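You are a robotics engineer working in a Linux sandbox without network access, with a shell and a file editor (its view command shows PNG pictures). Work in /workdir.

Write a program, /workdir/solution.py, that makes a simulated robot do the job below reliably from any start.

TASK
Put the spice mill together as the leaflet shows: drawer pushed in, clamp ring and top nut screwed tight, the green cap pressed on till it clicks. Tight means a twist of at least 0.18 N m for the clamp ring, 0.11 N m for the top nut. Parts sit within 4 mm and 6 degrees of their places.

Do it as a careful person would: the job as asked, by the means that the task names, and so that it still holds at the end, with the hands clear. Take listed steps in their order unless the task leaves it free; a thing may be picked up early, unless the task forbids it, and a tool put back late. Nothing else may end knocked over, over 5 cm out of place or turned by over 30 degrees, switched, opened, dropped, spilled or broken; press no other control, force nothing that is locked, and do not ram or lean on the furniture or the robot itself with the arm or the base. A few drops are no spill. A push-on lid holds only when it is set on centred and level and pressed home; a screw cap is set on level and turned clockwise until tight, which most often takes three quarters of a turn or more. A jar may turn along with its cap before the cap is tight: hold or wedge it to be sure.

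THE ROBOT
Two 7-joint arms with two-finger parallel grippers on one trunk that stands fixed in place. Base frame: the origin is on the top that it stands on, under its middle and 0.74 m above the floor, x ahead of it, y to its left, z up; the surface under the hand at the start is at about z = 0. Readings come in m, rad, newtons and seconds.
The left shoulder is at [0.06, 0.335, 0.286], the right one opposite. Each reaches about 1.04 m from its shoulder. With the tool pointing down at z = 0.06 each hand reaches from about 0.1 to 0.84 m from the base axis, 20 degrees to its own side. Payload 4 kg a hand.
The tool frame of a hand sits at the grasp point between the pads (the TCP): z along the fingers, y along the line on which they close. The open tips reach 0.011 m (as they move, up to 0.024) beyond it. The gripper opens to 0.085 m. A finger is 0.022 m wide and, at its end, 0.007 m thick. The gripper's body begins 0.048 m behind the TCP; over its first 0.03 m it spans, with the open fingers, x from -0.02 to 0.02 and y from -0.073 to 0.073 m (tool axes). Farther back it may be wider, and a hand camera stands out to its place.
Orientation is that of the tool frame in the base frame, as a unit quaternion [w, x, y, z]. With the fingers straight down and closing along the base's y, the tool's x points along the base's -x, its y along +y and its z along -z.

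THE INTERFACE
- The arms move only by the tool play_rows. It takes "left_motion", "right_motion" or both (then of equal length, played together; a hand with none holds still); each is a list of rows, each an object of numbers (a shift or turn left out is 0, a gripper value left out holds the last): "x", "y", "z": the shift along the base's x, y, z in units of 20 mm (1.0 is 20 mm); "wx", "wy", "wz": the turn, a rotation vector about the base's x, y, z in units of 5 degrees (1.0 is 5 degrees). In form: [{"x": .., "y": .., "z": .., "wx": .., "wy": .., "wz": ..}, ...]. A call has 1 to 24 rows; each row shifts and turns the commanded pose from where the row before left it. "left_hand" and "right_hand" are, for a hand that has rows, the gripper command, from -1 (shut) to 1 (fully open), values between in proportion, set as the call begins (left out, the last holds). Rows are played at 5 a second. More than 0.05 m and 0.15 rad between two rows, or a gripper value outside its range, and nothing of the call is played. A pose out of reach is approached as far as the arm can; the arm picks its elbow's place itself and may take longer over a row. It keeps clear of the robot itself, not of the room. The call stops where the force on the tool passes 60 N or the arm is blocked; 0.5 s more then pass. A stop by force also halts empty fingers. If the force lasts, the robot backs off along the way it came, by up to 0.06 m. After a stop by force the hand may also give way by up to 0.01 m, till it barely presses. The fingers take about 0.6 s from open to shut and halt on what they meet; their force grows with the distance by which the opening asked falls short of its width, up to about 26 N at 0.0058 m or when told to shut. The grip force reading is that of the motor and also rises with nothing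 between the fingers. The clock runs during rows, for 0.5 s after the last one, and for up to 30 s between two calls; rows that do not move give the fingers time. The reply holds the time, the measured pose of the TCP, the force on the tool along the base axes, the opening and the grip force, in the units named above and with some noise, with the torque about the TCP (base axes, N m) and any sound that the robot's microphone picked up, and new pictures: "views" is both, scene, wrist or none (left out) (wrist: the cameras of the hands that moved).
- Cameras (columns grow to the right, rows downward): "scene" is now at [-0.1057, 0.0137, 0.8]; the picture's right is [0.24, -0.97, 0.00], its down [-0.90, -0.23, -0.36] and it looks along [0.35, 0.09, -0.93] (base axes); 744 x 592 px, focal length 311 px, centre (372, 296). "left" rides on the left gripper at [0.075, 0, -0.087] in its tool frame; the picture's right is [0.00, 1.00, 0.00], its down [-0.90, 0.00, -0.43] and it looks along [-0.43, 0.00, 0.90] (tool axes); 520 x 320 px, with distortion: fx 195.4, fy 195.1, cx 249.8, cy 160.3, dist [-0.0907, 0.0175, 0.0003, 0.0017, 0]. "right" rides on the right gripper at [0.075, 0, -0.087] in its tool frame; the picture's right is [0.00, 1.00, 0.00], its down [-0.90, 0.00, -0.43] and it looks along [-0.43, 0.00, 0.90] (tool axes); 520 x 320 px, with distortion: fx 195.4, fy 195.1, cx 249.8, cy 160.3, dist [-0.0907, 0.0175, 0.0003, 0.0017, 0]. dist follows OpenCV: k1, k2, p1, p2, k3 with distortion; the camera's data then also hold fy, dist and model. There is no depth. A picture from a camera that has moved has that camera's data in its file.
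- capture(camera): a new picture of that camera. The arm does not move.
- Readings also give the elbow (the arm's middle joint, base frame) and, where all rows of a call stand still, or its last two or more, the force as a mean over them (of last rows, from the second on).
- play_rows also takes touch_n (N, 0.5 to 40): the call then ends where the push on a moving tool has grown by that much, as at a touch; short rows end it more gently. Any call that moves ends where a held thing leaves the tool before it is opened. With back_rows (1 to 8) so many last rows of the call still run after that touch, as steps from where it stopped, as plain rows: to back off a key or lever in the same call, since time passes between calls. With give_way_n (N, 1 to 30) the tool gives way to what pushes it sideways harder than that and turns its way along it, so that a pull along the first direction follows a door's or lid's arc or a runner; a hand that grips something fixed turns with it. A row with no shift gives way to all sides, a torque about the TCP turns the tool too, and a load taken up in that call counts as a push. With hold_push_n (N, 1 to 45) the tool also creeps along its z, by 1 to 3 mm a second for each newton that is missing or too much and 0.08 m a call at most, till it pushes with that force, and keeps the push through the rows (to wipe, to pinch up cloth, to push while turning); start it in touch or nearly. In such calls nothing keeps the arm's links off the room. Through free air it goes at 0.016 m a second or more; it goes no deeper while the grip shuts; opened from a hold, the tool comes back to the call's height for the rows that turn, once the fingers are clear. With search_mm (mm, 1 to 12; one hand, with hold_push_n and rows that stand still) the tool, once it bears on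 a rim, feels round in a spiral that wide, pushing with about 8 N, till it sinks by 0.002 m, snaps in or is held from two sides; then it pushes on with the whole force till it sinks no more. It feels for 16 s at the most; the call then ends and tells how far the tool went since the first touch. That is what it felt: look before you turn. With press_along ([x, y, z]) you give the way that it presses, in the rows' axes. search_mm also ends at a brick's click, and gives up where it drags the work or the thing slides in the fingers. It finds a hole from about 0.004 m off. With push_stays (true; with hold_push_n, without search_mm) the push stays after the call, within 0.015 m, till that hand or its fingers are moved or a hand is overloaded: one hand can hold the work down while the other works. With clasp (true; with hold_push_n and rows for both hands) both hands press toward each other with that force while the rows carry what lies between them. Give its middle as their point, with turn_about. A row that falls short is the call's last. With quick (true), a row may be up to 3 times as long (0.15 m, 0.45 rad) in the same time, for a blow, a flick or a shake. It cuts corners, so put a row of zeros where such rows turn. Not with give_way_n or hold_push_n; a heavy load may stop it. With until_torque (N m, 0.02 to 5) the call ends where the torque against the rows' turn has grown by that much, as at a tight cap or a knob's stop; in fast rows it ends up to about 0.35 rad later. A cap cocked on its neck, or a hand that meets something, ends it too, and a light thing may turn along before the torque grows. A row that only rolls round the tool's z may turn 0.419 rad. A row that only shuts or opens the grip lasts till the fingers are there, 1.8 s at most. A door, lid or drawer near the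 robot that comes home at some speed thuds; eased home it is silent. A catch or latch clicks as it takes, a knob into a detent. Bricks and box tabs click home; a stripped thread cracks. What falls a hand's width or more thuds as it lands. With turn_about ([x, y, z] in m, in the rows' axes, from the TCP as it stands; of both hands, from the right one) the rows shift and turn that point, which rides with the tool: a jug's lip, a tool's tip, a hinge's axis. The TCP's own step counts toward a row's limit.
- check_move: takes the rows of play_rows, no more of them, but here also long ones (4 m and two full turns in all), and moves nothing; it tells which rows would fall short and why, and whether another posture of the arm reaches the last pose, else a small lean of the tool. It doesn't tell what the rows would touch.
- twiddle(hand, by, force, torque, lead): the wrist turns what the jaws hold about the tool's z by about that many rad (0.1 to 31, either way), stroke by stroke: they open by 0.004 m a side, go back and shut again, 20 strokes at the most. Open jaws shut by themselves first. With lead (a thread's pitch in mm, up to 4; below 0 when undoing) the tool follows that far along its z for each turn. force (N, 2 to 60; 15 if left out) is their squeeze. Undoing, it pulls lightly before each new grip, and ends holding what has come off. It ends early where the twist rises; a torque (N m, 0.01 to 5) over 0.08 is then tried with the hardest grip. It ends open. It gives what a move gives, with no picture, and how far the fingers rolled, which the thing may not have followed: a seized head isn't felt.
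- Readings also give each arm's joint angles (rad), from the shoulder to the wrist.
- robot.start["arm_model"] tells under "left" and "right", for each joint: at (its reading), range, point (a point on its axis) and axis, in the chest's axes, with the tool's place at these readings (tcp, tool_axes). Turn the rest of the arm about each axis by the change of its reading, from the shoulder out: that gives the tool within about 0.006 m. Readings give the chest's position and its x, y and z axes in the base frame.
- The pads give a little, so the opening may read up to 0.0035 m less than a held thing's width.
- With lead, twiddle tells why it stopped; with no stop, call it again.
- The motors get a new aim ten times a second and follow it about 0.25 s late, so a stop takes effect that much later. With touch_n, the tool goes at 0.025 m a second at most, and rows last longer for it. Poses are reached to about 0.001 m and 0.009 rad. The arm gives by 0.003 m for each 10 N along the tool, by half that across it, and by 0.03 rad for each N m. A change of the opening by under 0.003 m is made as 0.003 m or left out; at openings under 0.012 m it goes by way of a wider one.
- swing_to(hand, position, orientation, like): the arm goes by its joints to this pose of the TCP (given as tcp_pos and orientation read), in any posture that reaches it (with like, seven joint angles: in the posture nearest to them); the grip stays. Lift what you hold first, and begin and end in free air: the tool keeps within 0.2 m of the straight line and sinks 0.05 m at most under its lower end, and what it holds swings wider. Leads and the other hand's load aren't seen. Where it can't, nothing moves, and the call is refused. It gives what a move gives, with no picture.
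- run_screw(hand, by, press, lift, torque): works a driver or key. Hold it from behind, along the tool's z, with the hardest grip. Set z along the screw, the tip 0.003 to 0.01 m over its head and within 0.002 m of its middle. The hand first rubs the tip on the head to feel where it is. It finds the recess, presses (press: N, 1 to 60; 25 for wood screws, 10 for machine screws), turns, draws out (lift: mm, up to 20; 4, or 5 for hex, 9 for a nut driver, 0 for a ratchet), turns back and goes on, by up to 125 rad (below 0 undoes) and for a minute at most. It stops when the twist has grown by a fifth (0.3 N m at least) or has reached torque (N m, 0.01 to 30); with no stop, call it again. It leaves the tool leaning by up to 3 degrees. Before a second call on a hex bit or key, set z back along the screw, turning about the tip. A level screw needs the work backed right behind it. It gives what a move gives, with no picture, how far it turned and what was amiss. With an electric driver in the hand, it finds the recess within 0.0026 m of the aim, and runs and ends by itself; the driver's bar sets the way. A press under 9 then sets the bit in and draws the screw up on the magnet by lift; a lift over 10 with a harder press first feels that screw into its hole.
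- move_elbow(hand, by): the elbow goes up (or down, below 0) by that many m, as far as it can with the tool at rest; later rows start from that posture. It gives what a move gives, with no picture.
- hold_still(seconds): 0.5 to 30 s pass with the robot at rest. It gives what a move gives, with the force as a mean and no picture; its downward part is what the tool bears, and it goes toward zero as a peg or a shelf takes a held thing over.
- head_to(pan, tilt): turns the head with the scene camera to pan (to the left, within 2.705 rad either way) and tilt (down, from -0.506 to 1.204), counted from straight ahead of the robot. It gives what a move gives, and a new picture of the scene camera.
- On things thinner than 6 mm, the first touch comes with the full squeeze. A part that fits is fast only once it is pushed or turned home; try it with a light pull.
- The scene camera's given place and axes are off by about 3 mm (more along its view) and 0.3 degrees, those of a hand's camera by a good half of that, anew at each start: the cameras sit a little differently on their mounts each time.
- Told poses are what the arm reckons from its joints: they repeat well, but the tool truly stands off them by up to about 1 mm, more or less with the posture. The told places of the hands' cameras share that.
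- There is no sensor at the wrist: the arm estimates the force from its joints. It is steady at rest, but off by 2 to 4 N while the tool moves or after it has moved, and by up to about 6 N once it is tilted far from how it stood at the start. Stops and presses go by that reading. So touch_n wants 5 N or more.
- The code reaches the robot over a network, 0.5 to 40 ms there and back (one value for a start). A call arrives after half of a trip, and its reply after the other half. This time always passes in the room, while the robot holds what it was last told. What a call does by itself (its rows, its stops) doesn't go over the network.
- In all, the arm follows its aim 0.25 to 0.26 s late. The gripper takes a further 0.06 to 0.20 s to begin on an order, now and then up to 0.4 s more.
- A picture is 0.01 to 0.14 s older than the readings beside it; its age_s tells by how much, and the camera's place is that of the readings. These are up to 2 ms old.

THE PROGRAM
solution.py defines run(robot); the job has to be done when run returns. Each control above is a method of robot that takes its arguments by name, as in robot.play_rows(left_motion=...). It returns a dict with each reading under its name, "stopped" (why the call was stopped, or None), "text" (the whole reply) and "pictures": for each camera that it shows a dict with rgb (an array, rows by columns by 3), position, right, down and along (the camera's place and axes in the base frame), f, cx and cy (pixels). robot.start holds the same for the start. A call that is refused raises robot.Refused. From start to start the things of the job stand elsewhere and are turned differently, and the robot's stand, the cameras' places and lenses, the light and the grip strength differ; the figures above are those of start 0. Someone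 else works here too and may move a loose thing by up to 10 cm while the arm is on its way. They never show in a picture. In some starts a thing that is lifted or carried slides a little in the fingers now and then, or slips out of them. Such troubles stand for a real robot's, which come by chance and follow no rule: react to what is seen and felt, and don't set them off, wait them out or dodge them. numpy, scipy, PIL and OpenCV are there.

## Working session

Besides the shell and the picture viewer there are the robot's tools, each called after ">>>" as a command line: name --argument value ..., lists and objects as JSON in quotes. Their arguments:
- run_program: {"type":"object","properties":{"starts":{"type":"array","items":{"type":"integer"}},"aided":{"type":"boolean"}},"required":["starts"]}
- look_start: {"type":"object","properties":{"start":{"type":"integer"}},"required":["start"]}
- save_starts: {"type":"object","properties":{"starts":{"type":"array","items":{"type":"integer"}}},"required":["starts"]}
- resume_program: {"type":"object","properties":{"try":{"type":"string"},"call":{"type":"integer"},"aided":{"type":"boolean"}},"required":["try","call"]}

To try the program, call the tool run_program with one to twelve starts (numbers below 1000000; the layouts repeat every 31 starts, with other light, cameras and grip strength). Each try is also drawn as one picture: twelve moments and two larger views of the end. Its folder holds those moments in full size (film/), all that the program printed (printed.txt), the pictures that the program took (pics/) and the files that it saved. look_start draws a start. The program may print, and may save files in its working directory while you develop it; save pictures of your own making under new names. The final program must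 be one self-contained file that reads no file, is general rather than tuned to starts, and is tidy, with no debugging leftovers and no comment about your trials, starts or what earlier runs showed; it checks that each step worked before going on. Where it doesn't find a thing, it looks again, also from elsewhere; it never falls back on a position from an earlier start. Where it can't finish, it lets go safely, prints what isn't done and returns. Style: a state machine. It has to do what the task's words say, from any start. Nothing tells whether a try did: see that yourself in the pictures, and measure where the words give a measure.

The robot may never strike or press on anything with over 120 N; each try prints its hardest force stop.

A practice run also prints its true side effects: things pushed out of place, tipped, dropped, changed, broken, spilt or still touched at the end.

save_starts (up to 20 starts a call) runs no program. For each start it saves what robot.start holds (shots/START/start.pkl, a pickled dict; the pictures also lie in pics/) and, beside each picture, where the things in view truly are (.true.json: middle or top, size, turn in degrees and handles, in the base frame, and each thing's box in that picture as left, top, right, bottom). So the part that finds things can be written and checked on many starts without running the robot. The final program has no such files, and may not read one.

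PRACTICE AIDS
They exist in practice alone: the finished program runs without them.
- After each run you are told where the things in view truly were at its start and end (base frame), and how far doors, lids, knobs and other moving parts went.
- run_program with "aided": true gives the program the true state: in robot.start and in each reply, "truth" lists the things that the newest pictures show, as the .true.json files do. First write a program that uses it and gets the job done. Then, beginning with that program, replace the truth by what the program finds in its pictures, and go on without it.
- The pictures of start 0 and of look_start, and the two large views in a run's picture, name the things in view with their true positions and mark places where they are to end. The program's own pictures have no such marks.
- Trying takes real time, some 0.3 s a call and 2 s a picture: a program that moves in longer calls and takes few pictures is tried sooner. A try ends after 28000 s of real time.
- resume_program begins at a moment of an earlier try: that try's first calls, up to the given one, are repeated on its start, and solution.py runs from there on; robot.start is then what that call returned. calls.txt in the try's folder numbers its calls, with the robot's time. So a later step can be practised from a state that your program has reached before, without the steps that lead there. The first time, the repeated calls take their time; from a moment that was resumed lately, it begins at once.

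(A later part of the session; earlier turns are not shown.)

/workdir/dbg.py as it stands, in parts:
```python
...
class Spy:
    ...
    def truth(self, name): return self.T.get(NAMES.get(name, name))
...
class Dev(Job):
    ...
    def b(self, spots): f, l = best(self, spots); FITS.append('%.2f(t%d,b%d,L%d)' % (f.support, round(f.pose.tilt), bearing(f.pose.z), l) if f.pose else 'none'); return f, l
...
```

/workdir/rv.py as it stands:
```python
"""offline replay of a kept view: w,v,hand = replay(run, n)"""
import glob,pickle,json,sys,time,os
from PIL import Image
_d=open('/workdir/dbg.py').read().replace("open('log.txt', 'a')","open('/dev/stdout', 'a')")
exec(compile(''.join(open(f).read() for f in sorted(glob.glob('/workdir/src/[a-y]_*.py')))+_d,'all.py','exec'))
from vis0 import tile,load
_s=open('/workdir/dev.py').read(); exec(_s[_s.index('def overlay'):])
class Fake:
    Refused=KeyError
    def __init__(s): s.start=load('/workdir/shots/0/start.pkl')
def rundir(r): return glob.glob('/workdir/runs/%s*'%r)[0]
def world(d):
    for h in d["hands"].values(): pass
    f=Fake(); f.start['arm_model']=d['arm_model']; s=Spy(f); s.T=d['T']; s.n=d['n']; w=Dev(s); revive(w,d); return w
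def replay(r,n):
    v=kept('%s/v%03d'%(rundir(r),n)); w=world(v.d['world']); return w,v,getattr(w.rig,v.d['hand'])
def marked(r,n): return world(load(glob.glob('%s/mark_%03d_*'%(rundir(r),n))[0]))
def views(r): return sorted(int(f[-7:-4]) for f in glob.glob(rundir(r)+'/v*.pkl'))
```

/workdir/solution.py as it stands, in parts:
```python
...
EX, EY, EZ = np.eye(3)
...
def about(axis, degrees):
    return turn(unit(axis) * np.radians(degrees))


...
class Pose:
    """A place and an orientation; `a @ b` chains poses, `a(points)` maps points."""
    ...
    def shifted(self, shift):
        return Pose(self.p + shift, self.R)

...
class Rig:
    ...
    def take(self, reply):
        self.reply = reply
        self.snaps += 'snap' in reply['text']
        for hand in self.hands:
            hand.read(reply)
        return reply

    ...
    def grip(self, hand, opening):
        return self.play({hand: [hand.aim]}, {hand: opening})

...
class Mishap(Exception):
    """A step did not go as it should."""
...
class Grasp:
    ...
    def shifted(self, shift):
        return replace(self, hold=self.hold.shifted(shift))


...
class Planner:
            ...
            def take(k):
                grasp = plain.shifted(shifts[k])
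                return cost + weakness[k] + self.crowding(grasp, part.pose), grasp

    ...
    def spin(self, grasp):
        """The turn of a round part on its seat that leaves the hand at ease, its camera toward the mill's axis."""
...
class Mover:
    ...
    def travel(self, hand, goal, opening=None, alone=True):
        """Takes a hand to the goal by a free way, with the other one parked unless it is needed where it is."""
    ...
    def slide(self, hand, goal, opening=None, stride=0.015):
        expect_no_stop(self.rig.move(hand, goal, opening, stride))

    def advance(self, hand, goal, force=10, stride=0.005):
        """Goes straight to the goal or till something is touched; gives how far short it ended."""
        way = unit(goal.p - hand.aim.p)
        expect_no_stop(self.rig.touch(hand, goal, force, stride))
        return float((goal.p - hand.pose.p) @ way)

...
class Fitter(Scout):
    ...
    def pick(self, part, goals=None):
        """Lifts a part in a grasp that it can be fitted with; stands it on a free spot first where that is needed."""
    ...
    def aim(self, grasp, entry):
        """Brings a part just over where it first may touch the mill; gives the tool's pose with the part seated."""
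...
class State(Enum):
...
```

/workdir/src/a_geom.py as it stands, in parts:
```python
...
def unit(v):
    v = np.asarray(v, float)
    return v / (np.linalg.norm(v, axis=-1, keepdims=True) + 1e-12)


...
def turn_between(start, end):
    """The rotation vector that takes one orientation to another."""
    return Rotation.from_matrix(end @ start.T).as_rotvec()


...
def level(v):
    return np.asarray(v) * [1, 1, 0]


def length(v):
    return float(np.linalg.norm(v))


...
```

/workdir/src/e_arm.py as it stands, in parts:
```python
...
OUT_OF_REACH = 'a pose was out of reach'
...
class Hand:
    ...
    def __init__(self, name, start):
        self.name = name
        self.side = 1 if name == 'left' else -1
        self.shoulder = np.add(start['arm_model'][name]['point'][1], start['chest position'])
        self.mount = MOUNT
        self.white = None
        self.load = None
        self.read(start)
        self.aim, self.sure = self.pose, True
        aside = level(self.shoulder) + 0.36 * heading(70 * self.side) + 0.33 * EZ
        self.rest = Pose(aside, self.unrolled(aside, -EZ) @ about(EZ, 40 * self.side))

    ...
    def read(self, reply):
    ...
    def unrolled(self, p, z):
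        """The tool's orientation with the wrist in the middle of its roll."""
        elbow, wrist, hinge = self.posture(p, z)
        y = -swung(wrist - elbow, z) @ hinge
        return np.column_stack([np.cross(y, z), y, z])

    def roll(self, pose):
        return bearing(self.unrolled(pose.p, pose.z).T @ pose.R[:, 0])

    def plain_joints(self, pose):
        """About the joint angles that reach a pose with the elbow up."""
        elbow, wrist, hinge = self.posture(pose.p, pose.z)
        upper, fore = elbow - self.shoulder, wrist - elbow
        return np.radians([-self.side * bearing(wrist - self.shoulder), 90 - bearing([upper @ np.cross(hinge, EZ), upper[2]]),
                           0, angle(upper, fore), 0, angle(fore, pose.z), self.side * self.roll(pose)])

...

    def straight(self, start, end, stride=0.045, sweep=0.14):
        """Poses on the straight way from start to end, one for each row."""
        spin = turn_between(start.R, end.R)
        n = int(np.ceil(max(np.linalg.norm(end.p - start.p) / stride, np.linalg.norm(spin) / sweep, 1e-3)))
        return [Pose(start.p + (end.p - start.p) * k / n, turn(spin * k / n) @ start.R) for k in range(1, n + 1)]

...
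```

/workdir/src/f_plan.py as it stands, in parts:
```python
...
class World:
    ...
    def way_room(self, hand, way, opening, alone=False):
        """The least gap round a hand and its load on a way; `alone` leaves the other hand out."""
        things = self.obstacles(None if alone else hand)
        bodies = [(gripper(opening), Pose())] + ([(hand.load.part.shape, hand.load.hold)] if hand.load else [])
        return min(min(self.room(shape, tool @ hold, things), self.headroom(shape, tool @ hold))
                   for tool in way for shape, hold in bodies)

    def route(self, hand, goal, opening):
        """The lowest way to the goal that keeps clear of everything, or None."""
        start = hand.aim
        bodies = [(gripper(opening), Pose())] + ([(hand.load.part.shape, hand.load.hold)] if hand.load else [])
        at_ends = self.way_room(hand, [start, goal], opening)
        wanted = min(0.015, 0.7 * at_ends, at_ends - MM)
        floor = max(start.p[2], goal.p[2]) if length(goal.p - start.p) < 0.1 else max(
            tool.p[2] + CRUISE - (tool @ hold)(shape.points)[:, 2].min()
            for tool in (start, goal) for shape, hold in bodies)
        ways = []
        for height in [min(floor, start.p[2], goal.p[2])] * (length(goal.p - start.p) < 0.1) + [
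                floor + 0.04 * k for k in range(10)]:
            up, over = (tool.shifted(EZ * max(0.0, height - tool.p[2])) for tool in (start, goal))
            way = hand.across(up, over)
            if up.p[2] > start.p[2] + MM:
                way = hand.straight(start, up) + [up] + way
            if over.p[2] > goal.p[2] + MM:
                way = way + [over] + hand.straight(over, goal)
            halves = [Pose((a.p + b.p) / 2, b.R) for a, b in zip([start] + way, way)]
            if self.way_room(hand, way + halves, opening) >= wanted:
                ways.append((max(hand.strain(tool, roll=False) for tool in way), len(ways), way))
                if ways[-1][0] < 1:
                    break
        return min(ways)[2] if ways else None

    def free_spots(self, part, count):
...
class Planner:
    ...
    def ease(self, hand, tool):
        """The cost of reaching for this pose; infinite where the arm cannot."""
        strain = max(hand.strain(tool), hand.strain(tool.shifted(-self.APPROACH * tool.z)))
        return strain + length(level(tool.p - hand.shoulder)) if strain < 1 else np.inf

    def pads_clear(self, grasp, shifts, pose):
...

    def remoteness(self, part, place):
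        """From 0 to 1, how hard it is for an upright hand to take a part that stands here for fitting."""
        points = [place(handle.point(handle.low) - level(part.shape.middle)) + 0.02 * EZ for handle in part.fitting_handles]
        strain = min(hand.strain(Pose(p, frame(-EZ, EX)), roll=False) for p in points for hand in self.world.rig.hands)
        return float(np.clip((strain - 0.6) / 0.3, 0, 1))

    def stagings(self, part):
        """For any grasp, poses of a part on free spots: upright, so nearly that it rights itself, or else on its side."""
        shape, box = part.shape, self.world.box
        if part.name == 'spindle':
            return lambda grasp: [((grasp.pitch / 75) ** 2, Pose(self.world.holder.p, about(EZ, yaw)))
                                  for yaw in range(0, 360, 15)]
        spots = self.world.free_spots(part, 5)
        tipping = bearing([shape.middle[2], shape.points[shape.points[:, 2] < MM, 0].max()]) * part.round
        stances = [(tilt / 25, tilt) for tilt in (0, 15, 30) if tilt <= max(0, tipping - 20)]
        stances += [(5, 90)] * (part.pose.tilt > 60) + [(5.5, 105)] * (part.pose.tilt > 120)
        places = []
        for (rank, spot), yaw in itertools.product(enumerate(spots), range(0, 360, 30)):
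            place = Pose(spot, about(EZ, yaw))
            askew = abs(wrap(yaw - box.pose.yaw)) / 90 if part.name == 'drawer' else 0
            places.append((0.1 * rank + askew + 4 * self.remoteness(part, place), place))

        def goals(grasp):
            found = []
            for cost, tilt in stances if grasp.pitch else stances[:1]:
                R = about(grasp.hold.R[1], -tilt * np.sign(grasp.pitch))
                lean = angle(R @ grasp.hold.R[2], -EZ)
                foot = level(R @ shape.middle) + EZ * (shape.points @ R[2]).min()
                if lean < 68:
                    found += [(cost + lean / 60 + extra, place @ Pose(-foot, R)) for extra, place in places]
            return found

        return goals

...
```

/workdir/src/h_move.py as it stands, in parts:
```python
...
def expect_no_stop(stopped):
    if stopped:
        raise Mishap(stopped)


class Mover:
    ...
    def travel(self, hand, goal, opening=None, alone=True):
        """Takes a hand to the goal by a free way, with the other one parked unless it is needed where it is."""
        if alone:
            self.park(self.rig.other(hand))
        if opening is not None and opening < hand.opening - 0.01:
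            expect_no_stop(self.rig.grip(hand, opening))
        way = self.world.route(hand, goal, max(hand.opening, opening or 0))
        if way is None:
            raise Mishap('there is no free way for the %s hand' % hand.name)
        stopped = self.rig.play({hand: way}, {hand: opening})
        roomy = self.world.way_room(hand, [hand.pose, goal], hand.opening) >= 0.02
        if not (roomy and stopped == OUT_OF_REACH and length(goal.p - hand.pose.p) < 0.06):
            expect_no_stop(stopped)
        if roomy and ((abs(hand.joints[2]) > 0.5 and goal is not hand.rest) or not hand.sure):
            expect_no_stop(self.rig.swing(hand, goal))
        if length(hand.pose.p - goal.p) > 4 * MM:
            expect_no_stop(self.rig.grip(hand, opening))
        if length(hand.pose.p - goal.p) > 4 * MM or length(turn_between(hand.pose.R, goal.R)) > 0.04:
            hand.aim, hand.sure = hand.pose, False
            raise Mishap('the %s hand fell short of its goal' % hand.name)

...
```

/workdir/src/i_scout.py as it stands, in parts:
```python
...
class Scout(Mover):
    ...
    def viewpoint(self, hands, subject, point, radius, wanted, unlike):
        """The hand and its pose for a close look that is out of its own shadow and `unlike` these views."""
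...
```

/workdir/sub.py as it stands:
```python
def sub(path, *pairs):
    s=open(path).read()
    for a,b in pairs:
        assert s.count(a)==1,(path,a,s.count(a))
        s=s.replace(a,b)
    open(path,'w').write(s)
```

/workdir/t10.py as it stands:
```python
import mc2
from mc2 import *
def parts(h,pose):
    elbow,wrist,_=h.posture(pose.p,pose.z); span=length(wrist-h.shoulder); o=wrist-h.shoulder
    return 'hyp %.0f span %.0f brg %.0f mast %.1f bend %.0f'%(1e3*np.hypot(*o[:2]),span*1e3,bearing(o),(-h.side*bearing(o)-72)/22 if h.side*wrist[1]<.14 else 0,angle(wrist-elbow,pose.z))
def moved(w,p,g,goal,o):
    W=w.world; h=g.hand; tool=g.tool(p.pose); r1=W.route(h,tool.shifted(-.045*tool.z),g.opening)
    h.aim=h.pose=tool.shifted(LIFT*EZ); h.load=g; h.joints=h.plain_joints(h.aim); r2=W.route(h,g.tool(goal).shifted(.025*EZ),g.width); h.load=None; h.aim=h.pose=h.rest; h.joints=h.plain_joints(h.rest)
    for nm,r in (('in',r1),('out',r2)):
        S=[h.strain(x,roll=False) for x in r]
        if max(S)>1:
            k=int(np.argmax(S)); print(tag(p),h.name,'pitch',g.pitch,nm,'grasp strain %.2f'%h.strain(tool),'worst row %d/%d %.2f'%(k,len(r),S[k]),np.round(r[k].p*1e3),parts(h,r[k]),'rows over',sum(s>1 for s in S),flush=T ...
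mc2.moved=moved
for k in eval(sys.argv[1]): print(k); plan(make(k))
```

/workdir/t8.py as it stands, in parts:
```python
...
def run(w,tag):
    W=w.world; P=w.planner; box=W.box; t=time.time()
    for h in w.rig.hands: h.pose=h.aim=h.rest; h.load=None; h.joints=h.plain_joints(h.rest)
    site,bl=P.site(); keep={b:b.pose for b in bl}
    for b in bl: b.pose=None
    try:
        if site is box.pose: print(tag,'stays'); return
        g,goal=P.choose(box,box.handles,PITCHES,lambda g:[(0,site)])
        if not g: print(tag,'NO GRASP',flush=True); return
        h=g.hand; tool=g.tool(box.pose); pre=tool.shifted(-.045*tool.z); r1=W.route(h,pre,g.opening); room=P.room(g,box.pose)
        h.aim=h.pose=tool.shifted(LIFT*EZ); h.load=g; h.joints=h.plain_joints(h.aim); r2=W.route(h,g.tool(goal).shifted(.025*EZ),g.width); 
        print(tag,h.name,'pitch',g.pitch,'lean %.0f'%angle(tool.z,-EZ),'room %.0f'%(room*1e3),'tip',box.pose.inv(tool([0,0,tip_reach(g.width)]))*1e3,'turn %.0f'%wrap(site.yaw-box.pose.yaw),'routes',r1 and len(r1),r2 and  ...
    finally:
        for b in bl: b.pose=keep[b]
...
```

```bash
cd /workdir && grep STATE runs/037_start16/log.txt | head -4; grep STATE runs/038_start18/log.txt | head -4; grep STATE runs/038_start19/log.txt | head -4; cat > drop.py <<'EOF'
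class Cut(BaseException): pass
def run(robot):
    w = Dev(Spy(robot)); take = w.rig.take
    def timed(reply):
        r = take(reply)
        if time.time() - w.s.t0 > 1680: raise Cut()
        return r
    w.rig.take = timed
    name = 'top nut' if w.s.truth('box')['centre'][0] < 0.15 else 'spindle'
    part = w.world.parts[name]; W = w.world
    def drop():
        g = w.pick(part); h = g.hand; box = W.box.pose
        if name == 'spindle':
            side = max((box.R[:, 0], -box.R[:, 0], box.R[:, 1]), key=lambda v: v[1] * h.side)
            R = about(np.cross(side, EZ), 22) @ w.planner.spin(g); pose = Pose(box.p + 0.097 * side + 0.003 * EZ, R)
        else:
            pose = Pose(box([0.041, 0.02, 0.066 + 0.012]), w.planner.spin(g))
        tool = g.tool(pose); w.travel(h, tool.shifted(0.04 * EZ)); w.advance(h, tool)
        w.rig.grip(h, g.width + 0.014); w.slide(h, h.aim.shifted(-0.05 * h.aim.z)); w.rig.grip(h, 0)
        w.steps[State.DRAWER] = again
        raise Mishap('test drop')
    def again():
        g = w.pick(part); log('PICKED', name); raise Cut()
    w.steps[State.DRAWER] = drop
    try: go(w)
    except Cut: log('CUT real', int(time.time() - w.s.t0))
EOF
./mk dev "$(cat drop.py)"; tail -5 solution.py
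```

```text
STATE SURVEY call 0 t 0.0 real 0
STATE BOX call 29 t 56.3 real 178
STATE DRAWER call 61 t 170.4 real 366
STATE PUSH_DRAWER call 82 t 216.7 real 469
STATE SURVEY call 0 t 0.0 real 0
STATE BOX call 25 t 43.5 real 148
STATE DRAWER call 72 t 210.7 real 457
STATE PUSH_DRAWER call 95 t 277.7 real 621
STATE SURVEY call 0 t 0.0 real 0
STATE BOX call 25 t 47.3 real 138
STATE DRAWER call 60 t 162.8 real 331
STATE PUSH_DRAWER call 81 t 214.1 real 458
    def again():
        g = w.pick(part); log('PICKED', name); raise Cut()
    w.steps[State.DRAWER] = drop
    try: go(w)
    except Cut: log('CUT real', int(time.time() - w.s.t0))
```

>>> run_program --starts '[22,49]' --aided true

```text
start 22: the program ran to its end; ended at 423 s after 148 calls; force stops 0; side effects: mill nut is still touched; picture: runs/043_start22/film.png
truly, at the start (base frame, m): spice mill box middle [0.145, 0.028, 0.053], turned 75.0 degrees; mill drawer middle [0.214, 0.446, 0.032], turned -96.0 degrees; burr ring middle [0.292, 0.273, 0.023], turned -157.0 degrees; mill spindle middle [0.34, 0.22, 0.078], turned -90.0 degrees; mill hopper middle [0.45, -0.146, 0.03], turned 59.0 degrees; hopper lid middle [0.315, -0.298, 0.024], turned -90.0 degrees; thrust washer middle [0.391, 0.229, 0.016], turned -88.0 degrees; mill crank middle [0.221, -0.198, 0.035], turned -42.0 degrees; lock collar middle [0.169, 0.284, 0.016], turned -68.0 degrees; crank knob middle [0.228, -0.365, 0.013], turned 120.0 degrees; clamp ring middle [0.138, 0.174, 0.016], turned -150.0 degrees; top nut middle [0.141, -0.235, 0.016], turned -123.0 degrees; knob cap middle [0.197, -0.116, 0.019], turned 172.0 degrees; spice mill leaflet middle [0.53, 0.26, 0.133], turned -90.0 degrees; white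 work board middle [0.29, 0.07, 0.012], turned -90.0 degrees
truly, at the end (base frame, m): spice mill box middle [0.318, -0.006, 0.053], turned -107.0 degrees; mill drawer middle [0.214, 0.446, 0.032], turned -96.0 degrees; burr ring middle [0.292, 0.273, 0.023], turned -157.0 degrees; mill spindle middle [0.34, 0.22, 0.078], turned -90.0 degrees; mill hopper middle [0.45, -0.146, 0.03], turned 59.0 degrees; hopper lid middle [0.315, -0.298, 0.024], turned -90.0 degrees; thrust washer middle [0.391, 0.229, 0.016], turned -88.0 degrees; mill crank middle [0.221, -0.198, 0.035], turned -42.0 degrees; lock collar middle [0.169, 0.284, 0.016], turned -68.0 degrees; crank knob middle [0.228, -0.365, 0.013], turned 120.0 degrees; clamp ring middle [0.138, 0.174, 0.016], turned -150.0 degrees; top nut middle [0.324, -0.051, 0.122], turned 62.0 degrees; knob cap middle [0.197, -0.116, 0.019], turned 172.0 degrees; white work board middle [0.29, 0.07, 0.012], turned -90.0 degrees; checked towel middle [0.275, 0.62, 0.024], its own corners [[0.172, 0.707, 0.005], [0.249, 0.627, 0.001], [0.393, 0.628, 0.001], [0.309, 0.512, 0.002]], 16% lying open; spice mill leaflet middle [0.53, 0.26, 0.133], turned -90.0 degrees
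Mishap (put the drawer in): test drop

start 49: the program ran to its end; ended at 693 s after 224 calls; force stops 0; side effects: none; picture: runs/043_start49/film.png
truly, at the start (base frame, m): spice mill box middle [0.175, 0.216, 0.05], turned 12.0 degrees; mill drawer middle [0.233, 0.506, 0.032], turned 148.0 degrees; burr ring middle [0.27, 0.39, 0.023], turned -90.0 degrees; mill spindle middle [0.39, 0.32, 0.078], turned -90.0 degrees; mill hopper middle [0.433, -0.008, 0.035], turned -171.0 degrees; hopper lid middle [0.387, -0.175, 0.024], turned -74.0 degrees; thrust washer middle [0.39, 0.176, 0.016], turned -18.0 degrees; mill crank middle [0.255, -0.038, 0.035], turned -92.0 degrees; lock collar middle [0.317, 0.377, 0.016], turned -103.0 degrees; crank knob middle [0.165, -0.059, 0.013], turned 95.0 degrees; clamp ring middle [0.314, 0.315, 0.02], turned -176.0 degrees; top nut middle [0.24, -0.298, 0.009], turned -157.0 degrees; knob cap middle [0.254, -0.211, 0.019], turned -58.0 degrees; spice mill leaflet middle [0.58, 0.36, 0.133], turned -90.0 degrees; white work board middle [0.34, 0.17, 0.012], turned -90.0 degrees
truly, at the end (base frame, m): spice mill box middle [0.27, 0.154, 0.053], turned -60.0 degrees; mill drawer middle [0.233, 0.506, 0.032], turned 148.0 degrees; burr ring middle [0.27, 0.39, 0.023], turned -90.0 degrees; mill spindle middle [0.236, 0.213, 0.073], turned 136.0 degrees; mill hopper middle [0.433, -0.008, 0.035], turned -171.0 degrees; hopper lid middle [0.387, -0.175, 0.024], turned -74.0 degrees; thrust washer middle [0.39, 0.176, 0.016], turned -18.0 degrees; mill crank middle [0.255, -0.038, 0.035], turned -92.0 degrees; lock collar middle [0.317, 0.377, 0.016], turned -103.0 degrees; crank knob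 middle [0.165, -0.059, 0.013], turned 95.0 degrees; clamp ring middle [0.314, 0.315, 0.02], turned -176.0 degrees; top nut middle [0.24, -0.298, 0.009], turned -157.0 degrees; knob cap middle [0.254, -0.211, 0.019], turned -58.0 degrees; white work board middle [0.34, 0.17, 0.012], turned -90.0 degrees; spice mill leaflet middle [0.58, 0.36, 0.133], turned -90.0 degrees; yellow t-shirt middle [0.31, -0.397, 0.032], its own corners (two of the hem, then the upper outer ends) [[0.315, -0.476, 0.001], [0.306, -0.404, 0.001], [0.409, -0.348, 0.001], [0.234, -0.452, 0.001]], the middle of its top edge [0.333, -0.313, 0.005], 20% lying open
Mishap (stand the box ready): a pose was out of reach
Mishap (recover): a pose was out of reach
Mishap (stand the box ready): a pose was out of reach
Mishap (recover): a pose was out of reach
Mishap (put the drawer in): test drop
```

```bash
cd /workdir; ./mk; cat runs/043_start22/log.txt | cut -c1-220; echo =======; cat runs/043_start49/log.txt | cut -c1-240
```

```text
STATE SURVEY call 0 t 0.0 real 0
     box at [143  28  49] tilt 8/9 err [-2.4 -0.1 -4.3] yaw 0.0
     drawer at [215 443  32] tilt 0/0 err [ 0.8 -2.6 -0.1] yaw -0.5
     burr ring at [292 270  23] tilt 0/0 err [ 0.5 -2.7 -0.1]
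     clamp ring at [140 175  17] tilt 18/19 err [2.1 1.4 0.8]
     spindle at [340 217  77] tilt 0/0 err [-0.4 -2.6 -0.5]
     hopper at [ 451 -145   29] tilt 16/16 err [ 0.9  1.5 -1.3]
     lid at [ 315 -295   24] tilt 0/0 err [ 0.1  2.6 -0. ]
     thrust washer at [390 226  16] tilt 0/0 err [-0.6 -2.9 -0. ]
     crank at [ 221 -195   35] tilt 0/0 err [ 0.   2.5 -0.2] yaw -0.8
     lock collar at [170 282  16] tilt 0/0 err [ 1.  -2.3  0. ]
     top nut at [ 142 -232   14] tilt 29/43 err [ 0.7  3.2 -1.5]
     knob at [ 228 -362   13] tilt 0/0 err [-0.4  2.9 -0. ]
     cap at [ 197 -113   19] tilt 0/0 err [ 0.2  2.5 -0.5]
STATE BOX call 27 t 54.5 real 175
  #31 t91 inspect box at [145  30  53] tilt 9/9 err [-0.3  2.3  0.4] yaw -0.0 q 0.29(t9,b-178,L152) 0.32(t9,b-178,L362)
  #39 t112 front at [145  30  53] tilt 9/9 err [-0.3  2.3  0.4] yaw -0.0
  #44 t127 close_on box right pitch -15 open 59 now 44.5 True
  #51 t142 set_down box [320.  -7.  53.] tilt 0
  #60 t170 calib left [-1.4 -0.1 -1.7] at [317  -6  53] tilt 0/0 err [-0.8 -0.2 -0. ] yaw 0.3
  #69 t197 calib right [-2.6 -0.7  0. ] at [318  -7  53] tilt 0/0 err [ 0.3 -0.6 -0. ] yaw 0.2
STATE DRAWER call 69 t 197.8 real 467
  #76 t220 inspect top nut at [ 140 -235   14] tilt 43/43 err [-0.8  0.1 -2.5] q 0.26(t43,b-179,L18) 0.29(t43,b177,L44)
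  #81 t242 close_on top nut left pitch -45 open 42 now 28.1 True
  #86 t253 set_down top nut [249. 173.  20.] tilt 0
  #88 t259 inspect top nut at [247 171  20] tilt 0/0 err [-0.9 -0.7 -0.5] q 0.62(t0,b-48,L109)
  #95 t281 close_on top nut right pitch 0 open 42 now 27.5 True
  #96 t282 hold top nut True seen [-1.1] change [-0.4  0.1  0. ] [ 0.  0. -0.] ['0.49/115'] at [247 171  21] tilt 0/0 err [ 0.9  0.2 -0.3]
  RAISE test drop
MISHAP in DRAWER call 102
STATE RECOVER call 102 t 292.6 real 673
  #105 t303 mill True ['0.80/339'] moved [ 0.2 -0.1] at [318  -7  53] tilt 0/0 err [ 0.5 -0.7  0. ] yaw 0.2
     drawer at [214 445  32] tilt 0/0 err [ 0.1 -0.9 -0. ] yaw -0.2
     burr ring at [292 272  23] tilt 0/0 err [-0.4 -0.8  0. ]
     clamp ring at [138 174  16] tilt 17/19 err [-0.4 -0.2 -0.3]
     spindle at [339 220  77] tilt 0/0 err [-0.7 -0.1 -0.5]
     hopper at [ 450 -147   30] tilt 16/16 err [-0.3 -1.1 -0.4]
     lid at [ 314 -298   24] tilt 0/0 err [-0.7  0.2 -0. ]
     thrust washer at [390 228  16] tilt 0/0 err [-0.5 -1.1  0.1]
     crank at [ 220 -197   35] tilt 0/0 err [-0.7  0.5 -0.2] yaw -0.1
     lock collar at [169 283  16] tilt 0/0 err [ 0.1 -0.7  0. ]
     top nut at [363  47  26] tilt 90/0 err [ 39.1  98.  -61.1]
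     knob at [ 227 -365   13] tilt 0/0 err [-0.6  0.  -0. ]
     cap at [ 197 -116   19] tilt 0/0 err [-0.3  0.1 -0.5]
STATE DRAWER call 128 t 342.4 real 830
  #142 t410 perched top nut True at [324 -52  87] tilt 1/0 err [ 0.5 -0.9 -0.4]
  #142 t410 inspect top nut at [324 -52  87] tilt 1/0 err [ 0.5 -0.9 -0.4] q 
  #146 t421 close_on top nut right pitch 0 open 42 now 27.2 True
  #147 t421 hold top nut True seen [-0.2] change [-0.1 -0.   0. ] [-0.  0. -0.] ['0.48/107'] at [324 -52  87] tilt 1/0 err [ 0.5 -1.  -0.4]
PICKED top nut
CUT real 981
=======
STATE SURVEY call 0 t 0.0 real 0
     box at [175 215  47] tilt 7/7 err [ 0.1 -1.5 -2.9] yaw 0.4
     drawer at [235 503  32] tilt 0/0 err [ 1.9 -2.8 -0.1] yaw -0.4
     burr ring at [271 388  23] tilt 0/0 err [ 1.3 -2.  -0.1]
     clamp ring at [315 312  20] tilt 0/0 err [ 0.9 -2.5 -0. ]
     spindle at [391 319  77] tilt 0/0 err [ 0.8 -1.1 -0.5]
     hopper at [432  -7  35] tilt 0/0 err [-0.6  1.1 -0.1]
     lid at [ 387 -174   24] tilt 0/0 err [-0.2  0.9 -0.1]
     thrust washer at [391 175  16] tilt 0/0 err [ 0.6 -1.1 -0. ]
     crank at [256 -37  35] tilt 0/0 err [ 0.7  1.5 -0.2] yaw 0.2
     lock collar at [318 374  16] tilt 0/0 err [ 1.2 -2.8 -0. ]
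     top nut at [ 241 -297    8] tilt 180/180 err [ 0.7  0.8 -0.6]
     knob at [166 -58  13] tilt 90/90 err [ 1.1  1.3 -0.5]
     cap at [ 254 -210   18] tilt 0/0 err [ 0.1  0.6 -0.5]
STATE BOX call 25 t 44.6 real 149
  #29 t81 inspect box at [176 216  50] tilt 7/7 err [ 0.5  0.2 -0.4] yaw 0.3 q 0.28(t7,b176,L144) 0.30(t7,b179,L287)
  #32 said: right hand out of reach, approached as far as the arm can: row 10 (row 10: joint 6 at its end (1 is at the shoulder); short by 0.019 m and 0.07 rad)
  RAISE a pose was out of reach
MISHAP in BOX call 32
STATE RECOVER call 32 t 96.3 real 246
  #34 said: right hand out of reach, approached as far as the arm can: row 1 (row 1: joint 6 at its end (1 is at the shoulder); short by 0.012 m and 0.0 rad)
  RAISE a pose was out of reach
MISHAP in RECOVER call 34
STATE RECOVER call 34 t 97.8 real 248
     box at [175 214  47] tilt 7/7 err [ 0.5 -2.1 -2.6] yaw 0.2
     drawer at [236 504  32] tilt 0/0 err [ 2.5 -2.3 -0. ] yaw -0.3
     burr ring at [272 387  23] tilt 0/0 err [ 1.6 -2.8 -0.1]
     clamp ring at [315 313  20] tilt 0/0 err [ 1.5 -2.  -0. ]
     spindle at [392 319  78] tilt 0/0 err [ 1.5 -0.7 -0.5]
     hopper at [433  -7  35] tilt 0/0 err [-0.3  0.8 -0.1]
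     lid at [ 387 -174   24] tilt 0/0 err [-0.   0.9 -0.1]
     thrust washer at [390 176  16] tilt 0/0 err [-0.1  0.4  0. ]
     crank at [255 -37  35] tilt 0/0 err [ 0.2  1.3 -0.3] yaw 0.9
     lock collar at [318 374  16] tilt 0/0 err [ 1.2 -2.6 -0. ]
     top nut at [ 241 -297    8] tilt 180/180 err [ 0.8  0.7 -0.5]
     knob at [166 -58  13] tilt 90/90 err [ 1.4  1.3 -0.3]
     cap at [ 254 -211   18] tilt 0/0 err [ 0.1  0.4 -0.5]
STATE BOX call 59 t 141.5 real 403
  #63 t178 inspect box at [176 216  50] tilt 8/7 err [ 0.6  0.1 -0.3] yaw 0.3 q 0.31(t7,b176,L150) 0.31(t8,b179,L298)
  #67 said: right hand out of reach, approached as far as the arm can: row 10 (row 10: joint 6 at its end (1 is at the shoulder); short by 0.018 m and 0.07 rad)
  RAISE a pose was out of reach
MISHAP in BOX call 67
STATE RECOVER call 67 t 195.4 real 495
  #69 said: right hand out of reach, approached as far as the arm can: row 1 (row 1: joint 6 at its end (1 is at the shoulder); short by 0.012 m and 0.0 rad)
  RAISE a pose was out of reach
MISHAP in RECOVER call 69
STATE RECOVER call 69 t 196.8 real 498
     box at [176 214  48] tilt 8/7 err [ 0.6 -1.6 -2.2] yaw 0.5
     drawer at [235 504  32] tilt 0/0 err [ 2.2 -2.1 -0. ] yaw -0.3
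     burr ring at [271 388  23] tilt 0/0 err [ 1.1 -1.8 -0.1]
     clamp ring at [315 314  20] tilt 0/0 err [ 1.2 -1.3 -0. ]
     spindle at [390 319  77] tilt 0/0 err [-0.  -1.3 -0.5]
     hopper at [433  -7  35] tilt 0/0 err [-0.4  1.4 -0. ]
     lid at [ 387 -174   24] tilt 0/0 err [-0.3  1.4 -0.1]
     thrust washer at [390 177  16] tilt 0/0 err [0.2 0.6 0. ]
     crank at [255 -36  35] tilt 0/0 err [ 0.4  1.9 -0.2] yaw 0.9
     lock collar at [318 374  16] tilt 0/0 err [ 1.2 -2.6 -0. ]
     top nut at [ 240 -298    9] tilt 0/180 err [ 0.5  0.2 -0.4]
     knob at [166 -57  13] tilt 90/90 err [ 1.2  2.4 -0.1]
     cap at [ 254 -210   18] tilt 0/0 err [-0.   1.1 -0.5]
STATE BOX call 94 t 242.6 real 645
  #102 t299 inspect box at [174 217  47] tilt 8/7 err [-0.6  1.  -3. ] yaw 0.4 q 0.31(t7,b-174,L170) 0.23(t8,b-178,L176)
  #111 t325 front at [174 217  47] tilt 8/7 err [-0.6  1.  -3. ] yaw 0.4
  #117 t347 close_on box right pitch 0 open 59 now 44.0 True
  #122 t358 set_down box [270. 152.  53.] tilt 0
  #130 t379 calib left [-1.4  0.7 -2.1] at [269 154  53] tilt 0/0 err [-1.   0.2 -0. ] yaw -0.4
  #139 t404 calib right [-0.5 -0.6 -0.7] at [269 154  53] tilt 0/0 err [-0.7  0.  -0. ] yaw -0.4
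STATE DRAWER call 139 t 404.9 real 946
  #145 t424 inspect spindle at [389 320  78] tilt 0/0 err [-0.6  0.2 -0.5] q 0.43(t0,b-161,L62) 0.42(t0,b173,L113)
  #149 t437 close_on spindle left pitch 0 open 25 now 10.7 True
  #150 t438 hold spindle True seen [-2.2] change [-0.9 -0.1 -0. ] [ 0.  0. -0.] ['0.51/176'] at [390 320  78] tilt 0/0 err [-0.8 -0.4 -0.5]
  RAISE test drop
MISHAP in DRAWER call 156
STATE RECOVER call 156 t 450.1 real 1045
  #159 t459 mill True ['0.74/338'] moved [-0.1  0.8] at [269 155  53] tilt 0/0 err [-0.9  0.8  0. ] yaw -0.4
     drawer at [234 505  32] tilt 0/0 err [ 0.7 -0.6 -0.1] yaw -0.3
     burr ring at [270 389  23] tilt 0/0 err [ 0.3 -0.6 -0. ]
     clamp ring at [314 315  20] tilt 0/0 err [ 0.5 -0.4 -0. ]
     spindle LOST
     hopper at [432  -8  35] tilt 0/0 err [-0.9  0.2 -0.1]
     lid at [ 386 -175   24] tilt 0/0 err [-0.6  0.5 -0. ]
     thrust washer at [390 176  16] tilt 0/0 err [-0.4 -0.1  0. ]
     crank at [255 -37  35] tilt 0/0 err [-0.4  0.8 -0.2] yaw 0.5
     lock collar at [317 376  16] tilt 0/0 err [ 0.5 -0.8  0. ]
     top nut at [ 240 -298    9] tilt 180/180 err [ 0.1 -0.1 -0.5]
     knob at [165 -58  13] tilt 90/90 err [ 0.2  1.4 -0.2]
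     cap at [ 253 -211   19] tilt 0/0 err [-0.6  0.  -0.5]
STATE DRAWER call 205 t 566.7 real 1379
  #219 t648 perched spindle True at [236 213  74] tilt 23/23 err [0.2 0.2 0.7]
  #219 t648 inspect spindle at [236 213  74] tilt 23/23 err [0.2 0.2 0.7] q 
CUT real 1681
```

```bash
cd /workdir; awk '$1>=26 && $1<=37 || $1>=95 && $1<=112 || $1>=217' runs/043_start49/joints.txt | cut -c1-200; sed -n '/def look_at/,/def find_room/p' src/i_scout.py;  sed -n '/def viewpoints/,/^    def /p' src/i_scout.py src/f_plan.py
```

```text
26 76.1 198 play r 4 [173.3 136.5 199. ] [ 68  17  -5 115 -15  25  17] [0.5 1.9 0.5] 0.0851 
27 76.8 201 play r 1 [173.1 136.6 198.7] [ 67  17  -5 115 -15  25  17] [0.5 1.9 0.8] 0.0851 
28 80.6 210 play r 4 [174.3 210.  221.1] [80 37  3 71 -2 73  2] [0.3 1.2 1.1] 0.0851 
29 81.3 212 play r 1 [174.1 210.  220.4] [80 37  3 71 -2 73  2] [-0.1  0.7  1. ] 0.0851 
30 92.4 236 play r 24 [162.1 200.6 144.3] [ 70  41 -15  80  11  61  87] [0.6 0.4 0.6] 0.0851 
31 93.1 239 play r 1 [161.9 199.9 144.1] [ 70  41 -15  80  11  61  87] [0.6 0.4 0. ] 0.0851 
32 96.3 246 play r 17 [219.5 272.1 364.6] [ 74  55 -10   7   9 118  76] [1.2 0.1 0.7] 0.0851 right hand out of reach, approached as far as the arm can: row 10 (row 10: joint 6 at its end (1 is at the 
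33 97.0 247 play r 1 [219.6 272.1 365.1] [ 74  55 -10   7   9 118  76] [1.4 0.1 0.5] 0.0851 
34 97.8 248 play r 3 [218.5 270.9 368.4] [ 74  54 -10   8   9 117  76] [1.  0.7 0.3] 0.0851 right hand out of reach, approached as far as the arm can: row 1 (row 1: joint 6 at its end (1 is at the sho
35 104.0 260 play r 24 [ 331.1 -423.6  344. ] [  4  -4  21 103   1  80  51] [ 0.9  0.8 -0.4] 0.0851 
36 107.2 266 play r 13 [ 186.6 -671.3  331.1] [-25  10  54  95  -8  80  50] [1.  0.8 0.5] 0.0851 
37 110.2 270 swin r 0 [ 186.9 -672.   330.2] [-65   8   6  94  -1  79  41] [ 0.1 -0.1  0.4] 0.0851 
95 277.9 687 play r 24 [ 300.1 -509.4  298.2] [-10  -1  28 109   0  72  37] [ 0.5  1.2 -0.1] 0.0851 
96 280.1 691 play r 8 [ 186.3 -672.   331.3] [-32   9  45  95  -7  79  48] [0.3 0.  1.6] 0.0851 
97 284.1 698 play l 17 [169.5 208.5 217.1] [  7 -16 -30 135  -9  59 -74] [1.8 1.  0.4] 0.0851 
98 286.4 701 swin l 0 [169.6 209.7 218.6] [ 45 -14  -1 136  -1  58 -89] [-0.1  1.7  0.6] 0.0851 
99 287.2 703 play l 1 [169.7 209.6 218.7] [ 45 -14  -1 136  -1  58 -89] [-0.1  1.7  0.6] 0.0851 
100 295.6 720 play l 23 [179.8 223.5 218.6] [ 90 -21  34 137  13  61  72] [ 0.2  0.3 -0.3] 0.0851 
101 298.4 725 swin l 0 [179.9 223.2 219.1] [ 44 -15   2 136   1  59  94] [-0.1  1.1  0.5] 0.0851 
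102 299.1 727 play l 1 [179.9 223.2 219.1] [ 44 -15   2 136   1  59  94] [-0.1  1.1  0.4] 0.0851 
103 306.3 744 play l 4 [165.1 217.4 137.9] [ 45  17  -1 132   0  56  71] [-0.6  1.1  1.3] 0.0851 
104 307.0 747 play l 1 [165.1 217.5 138.3] [ 45  17  -1 132   0  56  71] [-0.5  1.1  1.4] 0.0851 
105 312.6 756 play l 24 [196.  256.1 148.2] [ 34  10  39 140 -22  54 -56] [-1.9 -0.4 -0.4] 0.0851 
106 313.7 759 play l 3 [200.  260.1 149.4] [ 31  12  43 140 -25  56 -71] [-0.7  0.9  0.4] 0.0851 
107 317.2 764 swin l 0 [199.9 259.5 149.5] [-21  11 -18 139 -17  51 -87] [-1.7  2.1  0.1] 0.0851 
108 317.9 767 play l 1 [199.8 259.5 149.5] [-21  11 -18 139 -17  51 -87] [-1.7  2.1  0.2] 0.0851 
109 322.3 775 play l 18 [140.7  72.4 145.8] [ 31  35 -48 112  13  66 -64] [ 2.2  1.  -1.8] 0.0851 
110 324.9 779 swin l 0 [141.   71.9 146.7] [ 60  26  -5 113  -7  65 -39] [-0.2  0.1 -1.2] 0.0851 
111 325.6 782 play l 1 [141.1  72.  146.4] [ 60  26  -5 113  -7  65 -39] [-0.2  0.  -1.2] 0.0851 
112 334.5 800 play l 21 [187.  671.8 330.7] [-25  10  53  95  -8  79  50] [-0.8  0.2  0.8] 0.0851 
217 646.8 1569 play r 8 [268.1 152.9 174.3] [ 39  28 -29 107   4  25  94] [ 0.2  2.4 -0.6] 0.0847 
218 648.1 1572 swin r 0 [268.2 152.8 174.7] [ 46  26 -18 107  -9  26 105] [0.1 1.8 0.6] 0.0847 
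219 648.8 1574 play r 1 [268.2 152.7 174.5] [ 46  26 -18 107  -8  26 105] [0.  1.7 0.6] 0.0847 
220 684.2 1661 play r 24 [ 214.1 -646.2  323.2] [-31   7  38  97  -5  78  48] [1.1 1.8 0.6] 0.0847 
221 684.9 1664 play r 1 [ 187.5 -672.   329.9] [-35   9  41  95  -6  79  47] [0.2 0.9 1.9] 0.0847 
222 687.0 1668 play l 1 [186.3 672.3 330.6] [-34   9  43  95  -6  79  47] [ 0.4  1.  -0.4] 0.0252 
223 691.0 1675 play l 17 [245.7 196.6 154.6] [ 28  10 -12 131   6  48  15] [-0.5  1.5  0.4] 0.0252 
224 693.3 1681 play l 9 [243.2 202.  110. ] [ 29  16 -11 136  10  37  12] [-1.2  0.7  1.7] 0.0252 
    def look_at(self, subject, point=None, radius=None, wanted=EZ, unlike=()):
        """A picture of a ball round a point (by default the subject), from near the wanted side."""
        point = subject.middle if point is None else point
        hands = [hand for hand in self.rig.hands if hand.load] or self.rig.hands
        hand, tool = self.viewpoint(hands, subject, point, radius or subject.shape.radius, wanted, unlike)
        self.travel(hand, tool)
        return self.look(hand, subject)

    def viewpoint(self, hands, subject, point, radius, wanted, unlike):
        """The hand and its pose for a close look that is out of its own shadow and `unlike` these views."""
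        world = self.world
        distance = max(0.175, 0.1 + 1.6 * radius)
        slant = 25 if subject is world.in_holder else 0
        options = []
        for hand, z in itertools.product(hands, LEANS):
            unrolled = hand.unrolled(point - 0.1 * z, z)
            for roll, aside in itertools.product(range(-90, 91, 30), (0, -0.45, 0.45)):
                R = unrolled @ about(EZ, roll)
                sight = R @ [radius - 0.12 * distance, -aside * distance, -distance]
                tool = Pose(point + sight - R @ MOUNT.p, R)
                strain = hand.strain(tool)
                if strain < 0.85:
                    cost = (strain + length(level(point - hand.shoulder)) + abs(angle(sight, wanted) - slant) / 40
                            + angle(z, -EZ) / 80 + abs(aside) / 2 + length(turn_between(hand.aim.R, R)) / 8
                            + 0.5 * hand.resting + 4 * any(angle(sight, view.camera.p - point) < 23 for view in unlike))
                    options.append((cost, len(options), hand, tool))
        things = world.obstacles(without=[subject] + world.fitted() * subject.fitted)
        outline = point + radius * np.array([0.8 * heading(a) for a in range(0, 360, 30)] + [0 * EZ])
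        best = (np.inf, None, None)
        for cost, _, hand, tool in sorted(options):
            if cost < best[0] and world.way_room(hand, [tool], WIDEST, alone=True) >= 0.02:
                eye = tool(MOUNT.p)
                behind = eye + (outline - eye) * (eye[2] - world.ground(point)) / (eye[2] - point[2])
                cost += 3 * np.any([shape.hides(pose.inv(behind), pose.inv(eye)) for shape, pose in things], axis=0).mean()
                best = min(best, (cost, hand, tool), key=by_cost)
        if best[1] is None:
            raise Mishap('no camera gets a view of the ' + subject.name)
        return best[1:]

    # ---- the whole table ----

    def find_room(self):
```

```bash
cd /workdir && mkdir -p bak/13 && cp src/*.py bak/13/ && python - <<'EOF'
from sub import sub
sub('src/f_plan.py',('''    def route(self, hand, goal, opening):
        """The lowest way to the goal that keeps clear of everything, or None."""
        start = hand.aim
        bodies''','''    def route(self, hand, goal, opening):
        """A free way to the goal, by a place nearer the arm's middle where the direct one is out of reach; or None."""
        strain, way = self.leg(hand, hand.aim, goal, opening)
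        for via in hand.detours(goal):
            if strain >= 1 and hand.strain(via) < 1 and self.way_room(hand, [via], opening) >= 0.02:
                first, there = self.leg(hand, hand.aim, via, opening)
                second, onward = self.leg(hand, via, goal, opening) if first < strain - 0.1 else (np.inf, None)
                if max(first, second) < strain - 0.1:
                    strain, way = max(first, second), there + onward
        return way

    def leg(self, hand, start, goal, opening):
        """The lowest way from start to goal that keeps clear of everything, with its strain."""
        bodies'''),
('''                ways.append((max(hand.strain(tool, roll=False) for tool in way), len(ways), way))
                if ways[-1][0] < 1:
                    break
        return min(ways)[2] if ways else None
''','''                ways.append((max(hand.strain(tool, roll=False) for tool in way), way))
                if ways[-1][0] < 1 or ways[-1][0] > ways[0][0]:
                    break
        return min(ways, key=by_cost, default=(np.inf, None))
'''),
('''        return strain + length(level(tool.p - hand.shoulder)) if strain < 1 else np.inf
''','''        return strain + hand.remoteness(tool.p) if strain < 1 else np.inf
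'''),
("self.remoteness(part, place)","self.awkwardness(part, place)"),("def remoteness(self, part, place)","def awkwardness(self, part, place)"))
sub('src/i_scout.py',("cost = (strain + length(level(point - hand.shoulder)) + abs(","cost = (strain + hand.remoteness(point) + abs("))
sub('src/e_arm.py',('''        self.load = None
        self.read(start)
''','''        self.load = None
        self.unreached = []
        self.read(start)
'''),('''    def straight(self, start, end, stride=0.045, sweep=0.14):
''','''    def remoteness(self, point):
        """The cost of working at a point: its distance, and more where the arm has failed to get there before."""
        return length(level(point - self.shoulder)) + sum(length(level(point - p)) < 0.13 for p in self.unreached)

    def detours(self, goal):
        """Poses at an easy distance from the shoulder, beside or ahead of either end of the way to a goal."""
        for height, ahead, end in itertools.product((0.22, 0.32), (False, True), (goal, self.aim)):
            beside = level(self.shoulder) + 0.42 * unit(level(end.p - self.shoulder))
            p = (np.array([0.28, end.p[1], 0]) if ahead else beside) + height * EZ
            yield Pose(p, self.unrolled(p, end.z) @ about(EZ, np.clip(self.roll(end), -120, 120)))

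    def straight(self, start, end, stride=0.045, sweep=0.14):
'''))
sub('src/h_move.py',('''length(goal.p - hand.pose.p) < 0.06):
            expect_no_stop(stopped)
''','''length(goal.p - hand.pose.p) < 0.06):
            hand.unreached += [goal.p] * (stopped == OUT_OF_REACH)
            expect_no_stop(stopped)
'''))
EOF
grep -n "def by_cost" -A3 src/*.py; cat > t12.py <<'EOF'
from rv import *
w,v,h=replay('043_start49',31); W=w.world; box=W.box
for x in w.rig.hands: x.joints=x.plain_joints(x.aim)
print(h.name,h.aim.p,box.pose.yaw)
for q in range(4):
    side=box.pose@Pose(R=about(EZ,90*q))
    hand,tool=w.viewpoint(w.rig.hands,box,side([0,-.06,.05]),.05,EZ-side.R[:,1],())
    t=time.time(); s,way=W.leg(hand,hand.aim,tool,.085); r=W.route(hand,tool,.085)
    print(q,hand.name,tool.p*1e3,'direct %.2f'%s,way and (len(way),'top %.2f'%max(x.p[2] for x in way)),'route %.2f'%max(hand.strain(x) for x in r),len(r),'top %.2f'%max(x.p[2] for x in r),'room %.0f'%(1e3*W.way_room(hand,r,.085)),'steps %.3f %.3f'%(max(length(b.p-a.p) for a,b in zip([hand.aim]+r,r)),max(length(turn_between(a.R,b.R)) for a,b in zip([hand.aim]+r,r))),'%.1fs'%(time.time()-t))
EOF
export OMP_NUM_THREADS=1 OPENBLAS_NUM_THREADS=1; (python t10.py "[2,3,12]" > /tmp/o1 2>&1 & (python t12.py; python t10.py "[8,104,107]") > /tmp/o2 2>&1; wait); cat /tmp/o1 /tmp/o2
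```

```text
2
cap@[ 203. -342.] t0 left pitch 0 in grasp strain 0.78 worst row 42/48 1.53 [ 203. -342.  259.] hyp 692 span 747 brg -78 mast 0.3 bend 112 rows over 5
3
top nut@[ 293. -326.] t0 left pitch 0 in grasp strain 0.91 worst row 30/33 1.02 [ 293. -326.   97.] hyp 701 span 712 brg -71 mast -0.1 bend 83 rows over 2
top nut@[ 293. -326.] t0 left pitch 0 out grasp strain 0.91 worst row 0/23 1.03 [ 293. -326.  100.] hyp 701 span 712 brg -71 mast -0.1 bend 83 rows over 2
12
right [0.2 0.2 0.1] 12.324894598477528
0 right [220.9  41.8 113.5] direct 0.14 (5, 'top 0.14') route 0.14 5 top 0.14 room 20 steps 0.034 0.135 0.0s
1 left [239.4 199.  165.3] direct 0.00 (13, 'top 0.32') route 0.00 13 top 0.32 room 1 steps 0.047 0.054 0.1s
2 right [249.  308.2 149.8] direct 1.91 (17, 'top 0.37') route 0.72 11 top 0.22 room 20 steps 0.043 0.121 0.4s
3 right [162.6 199.  144.1] direct 0.34 (1, 'top 0.14') route 0.34 1 top 0.14 room 20 steps 0.000 0.000 0.0s
8
104
107
```

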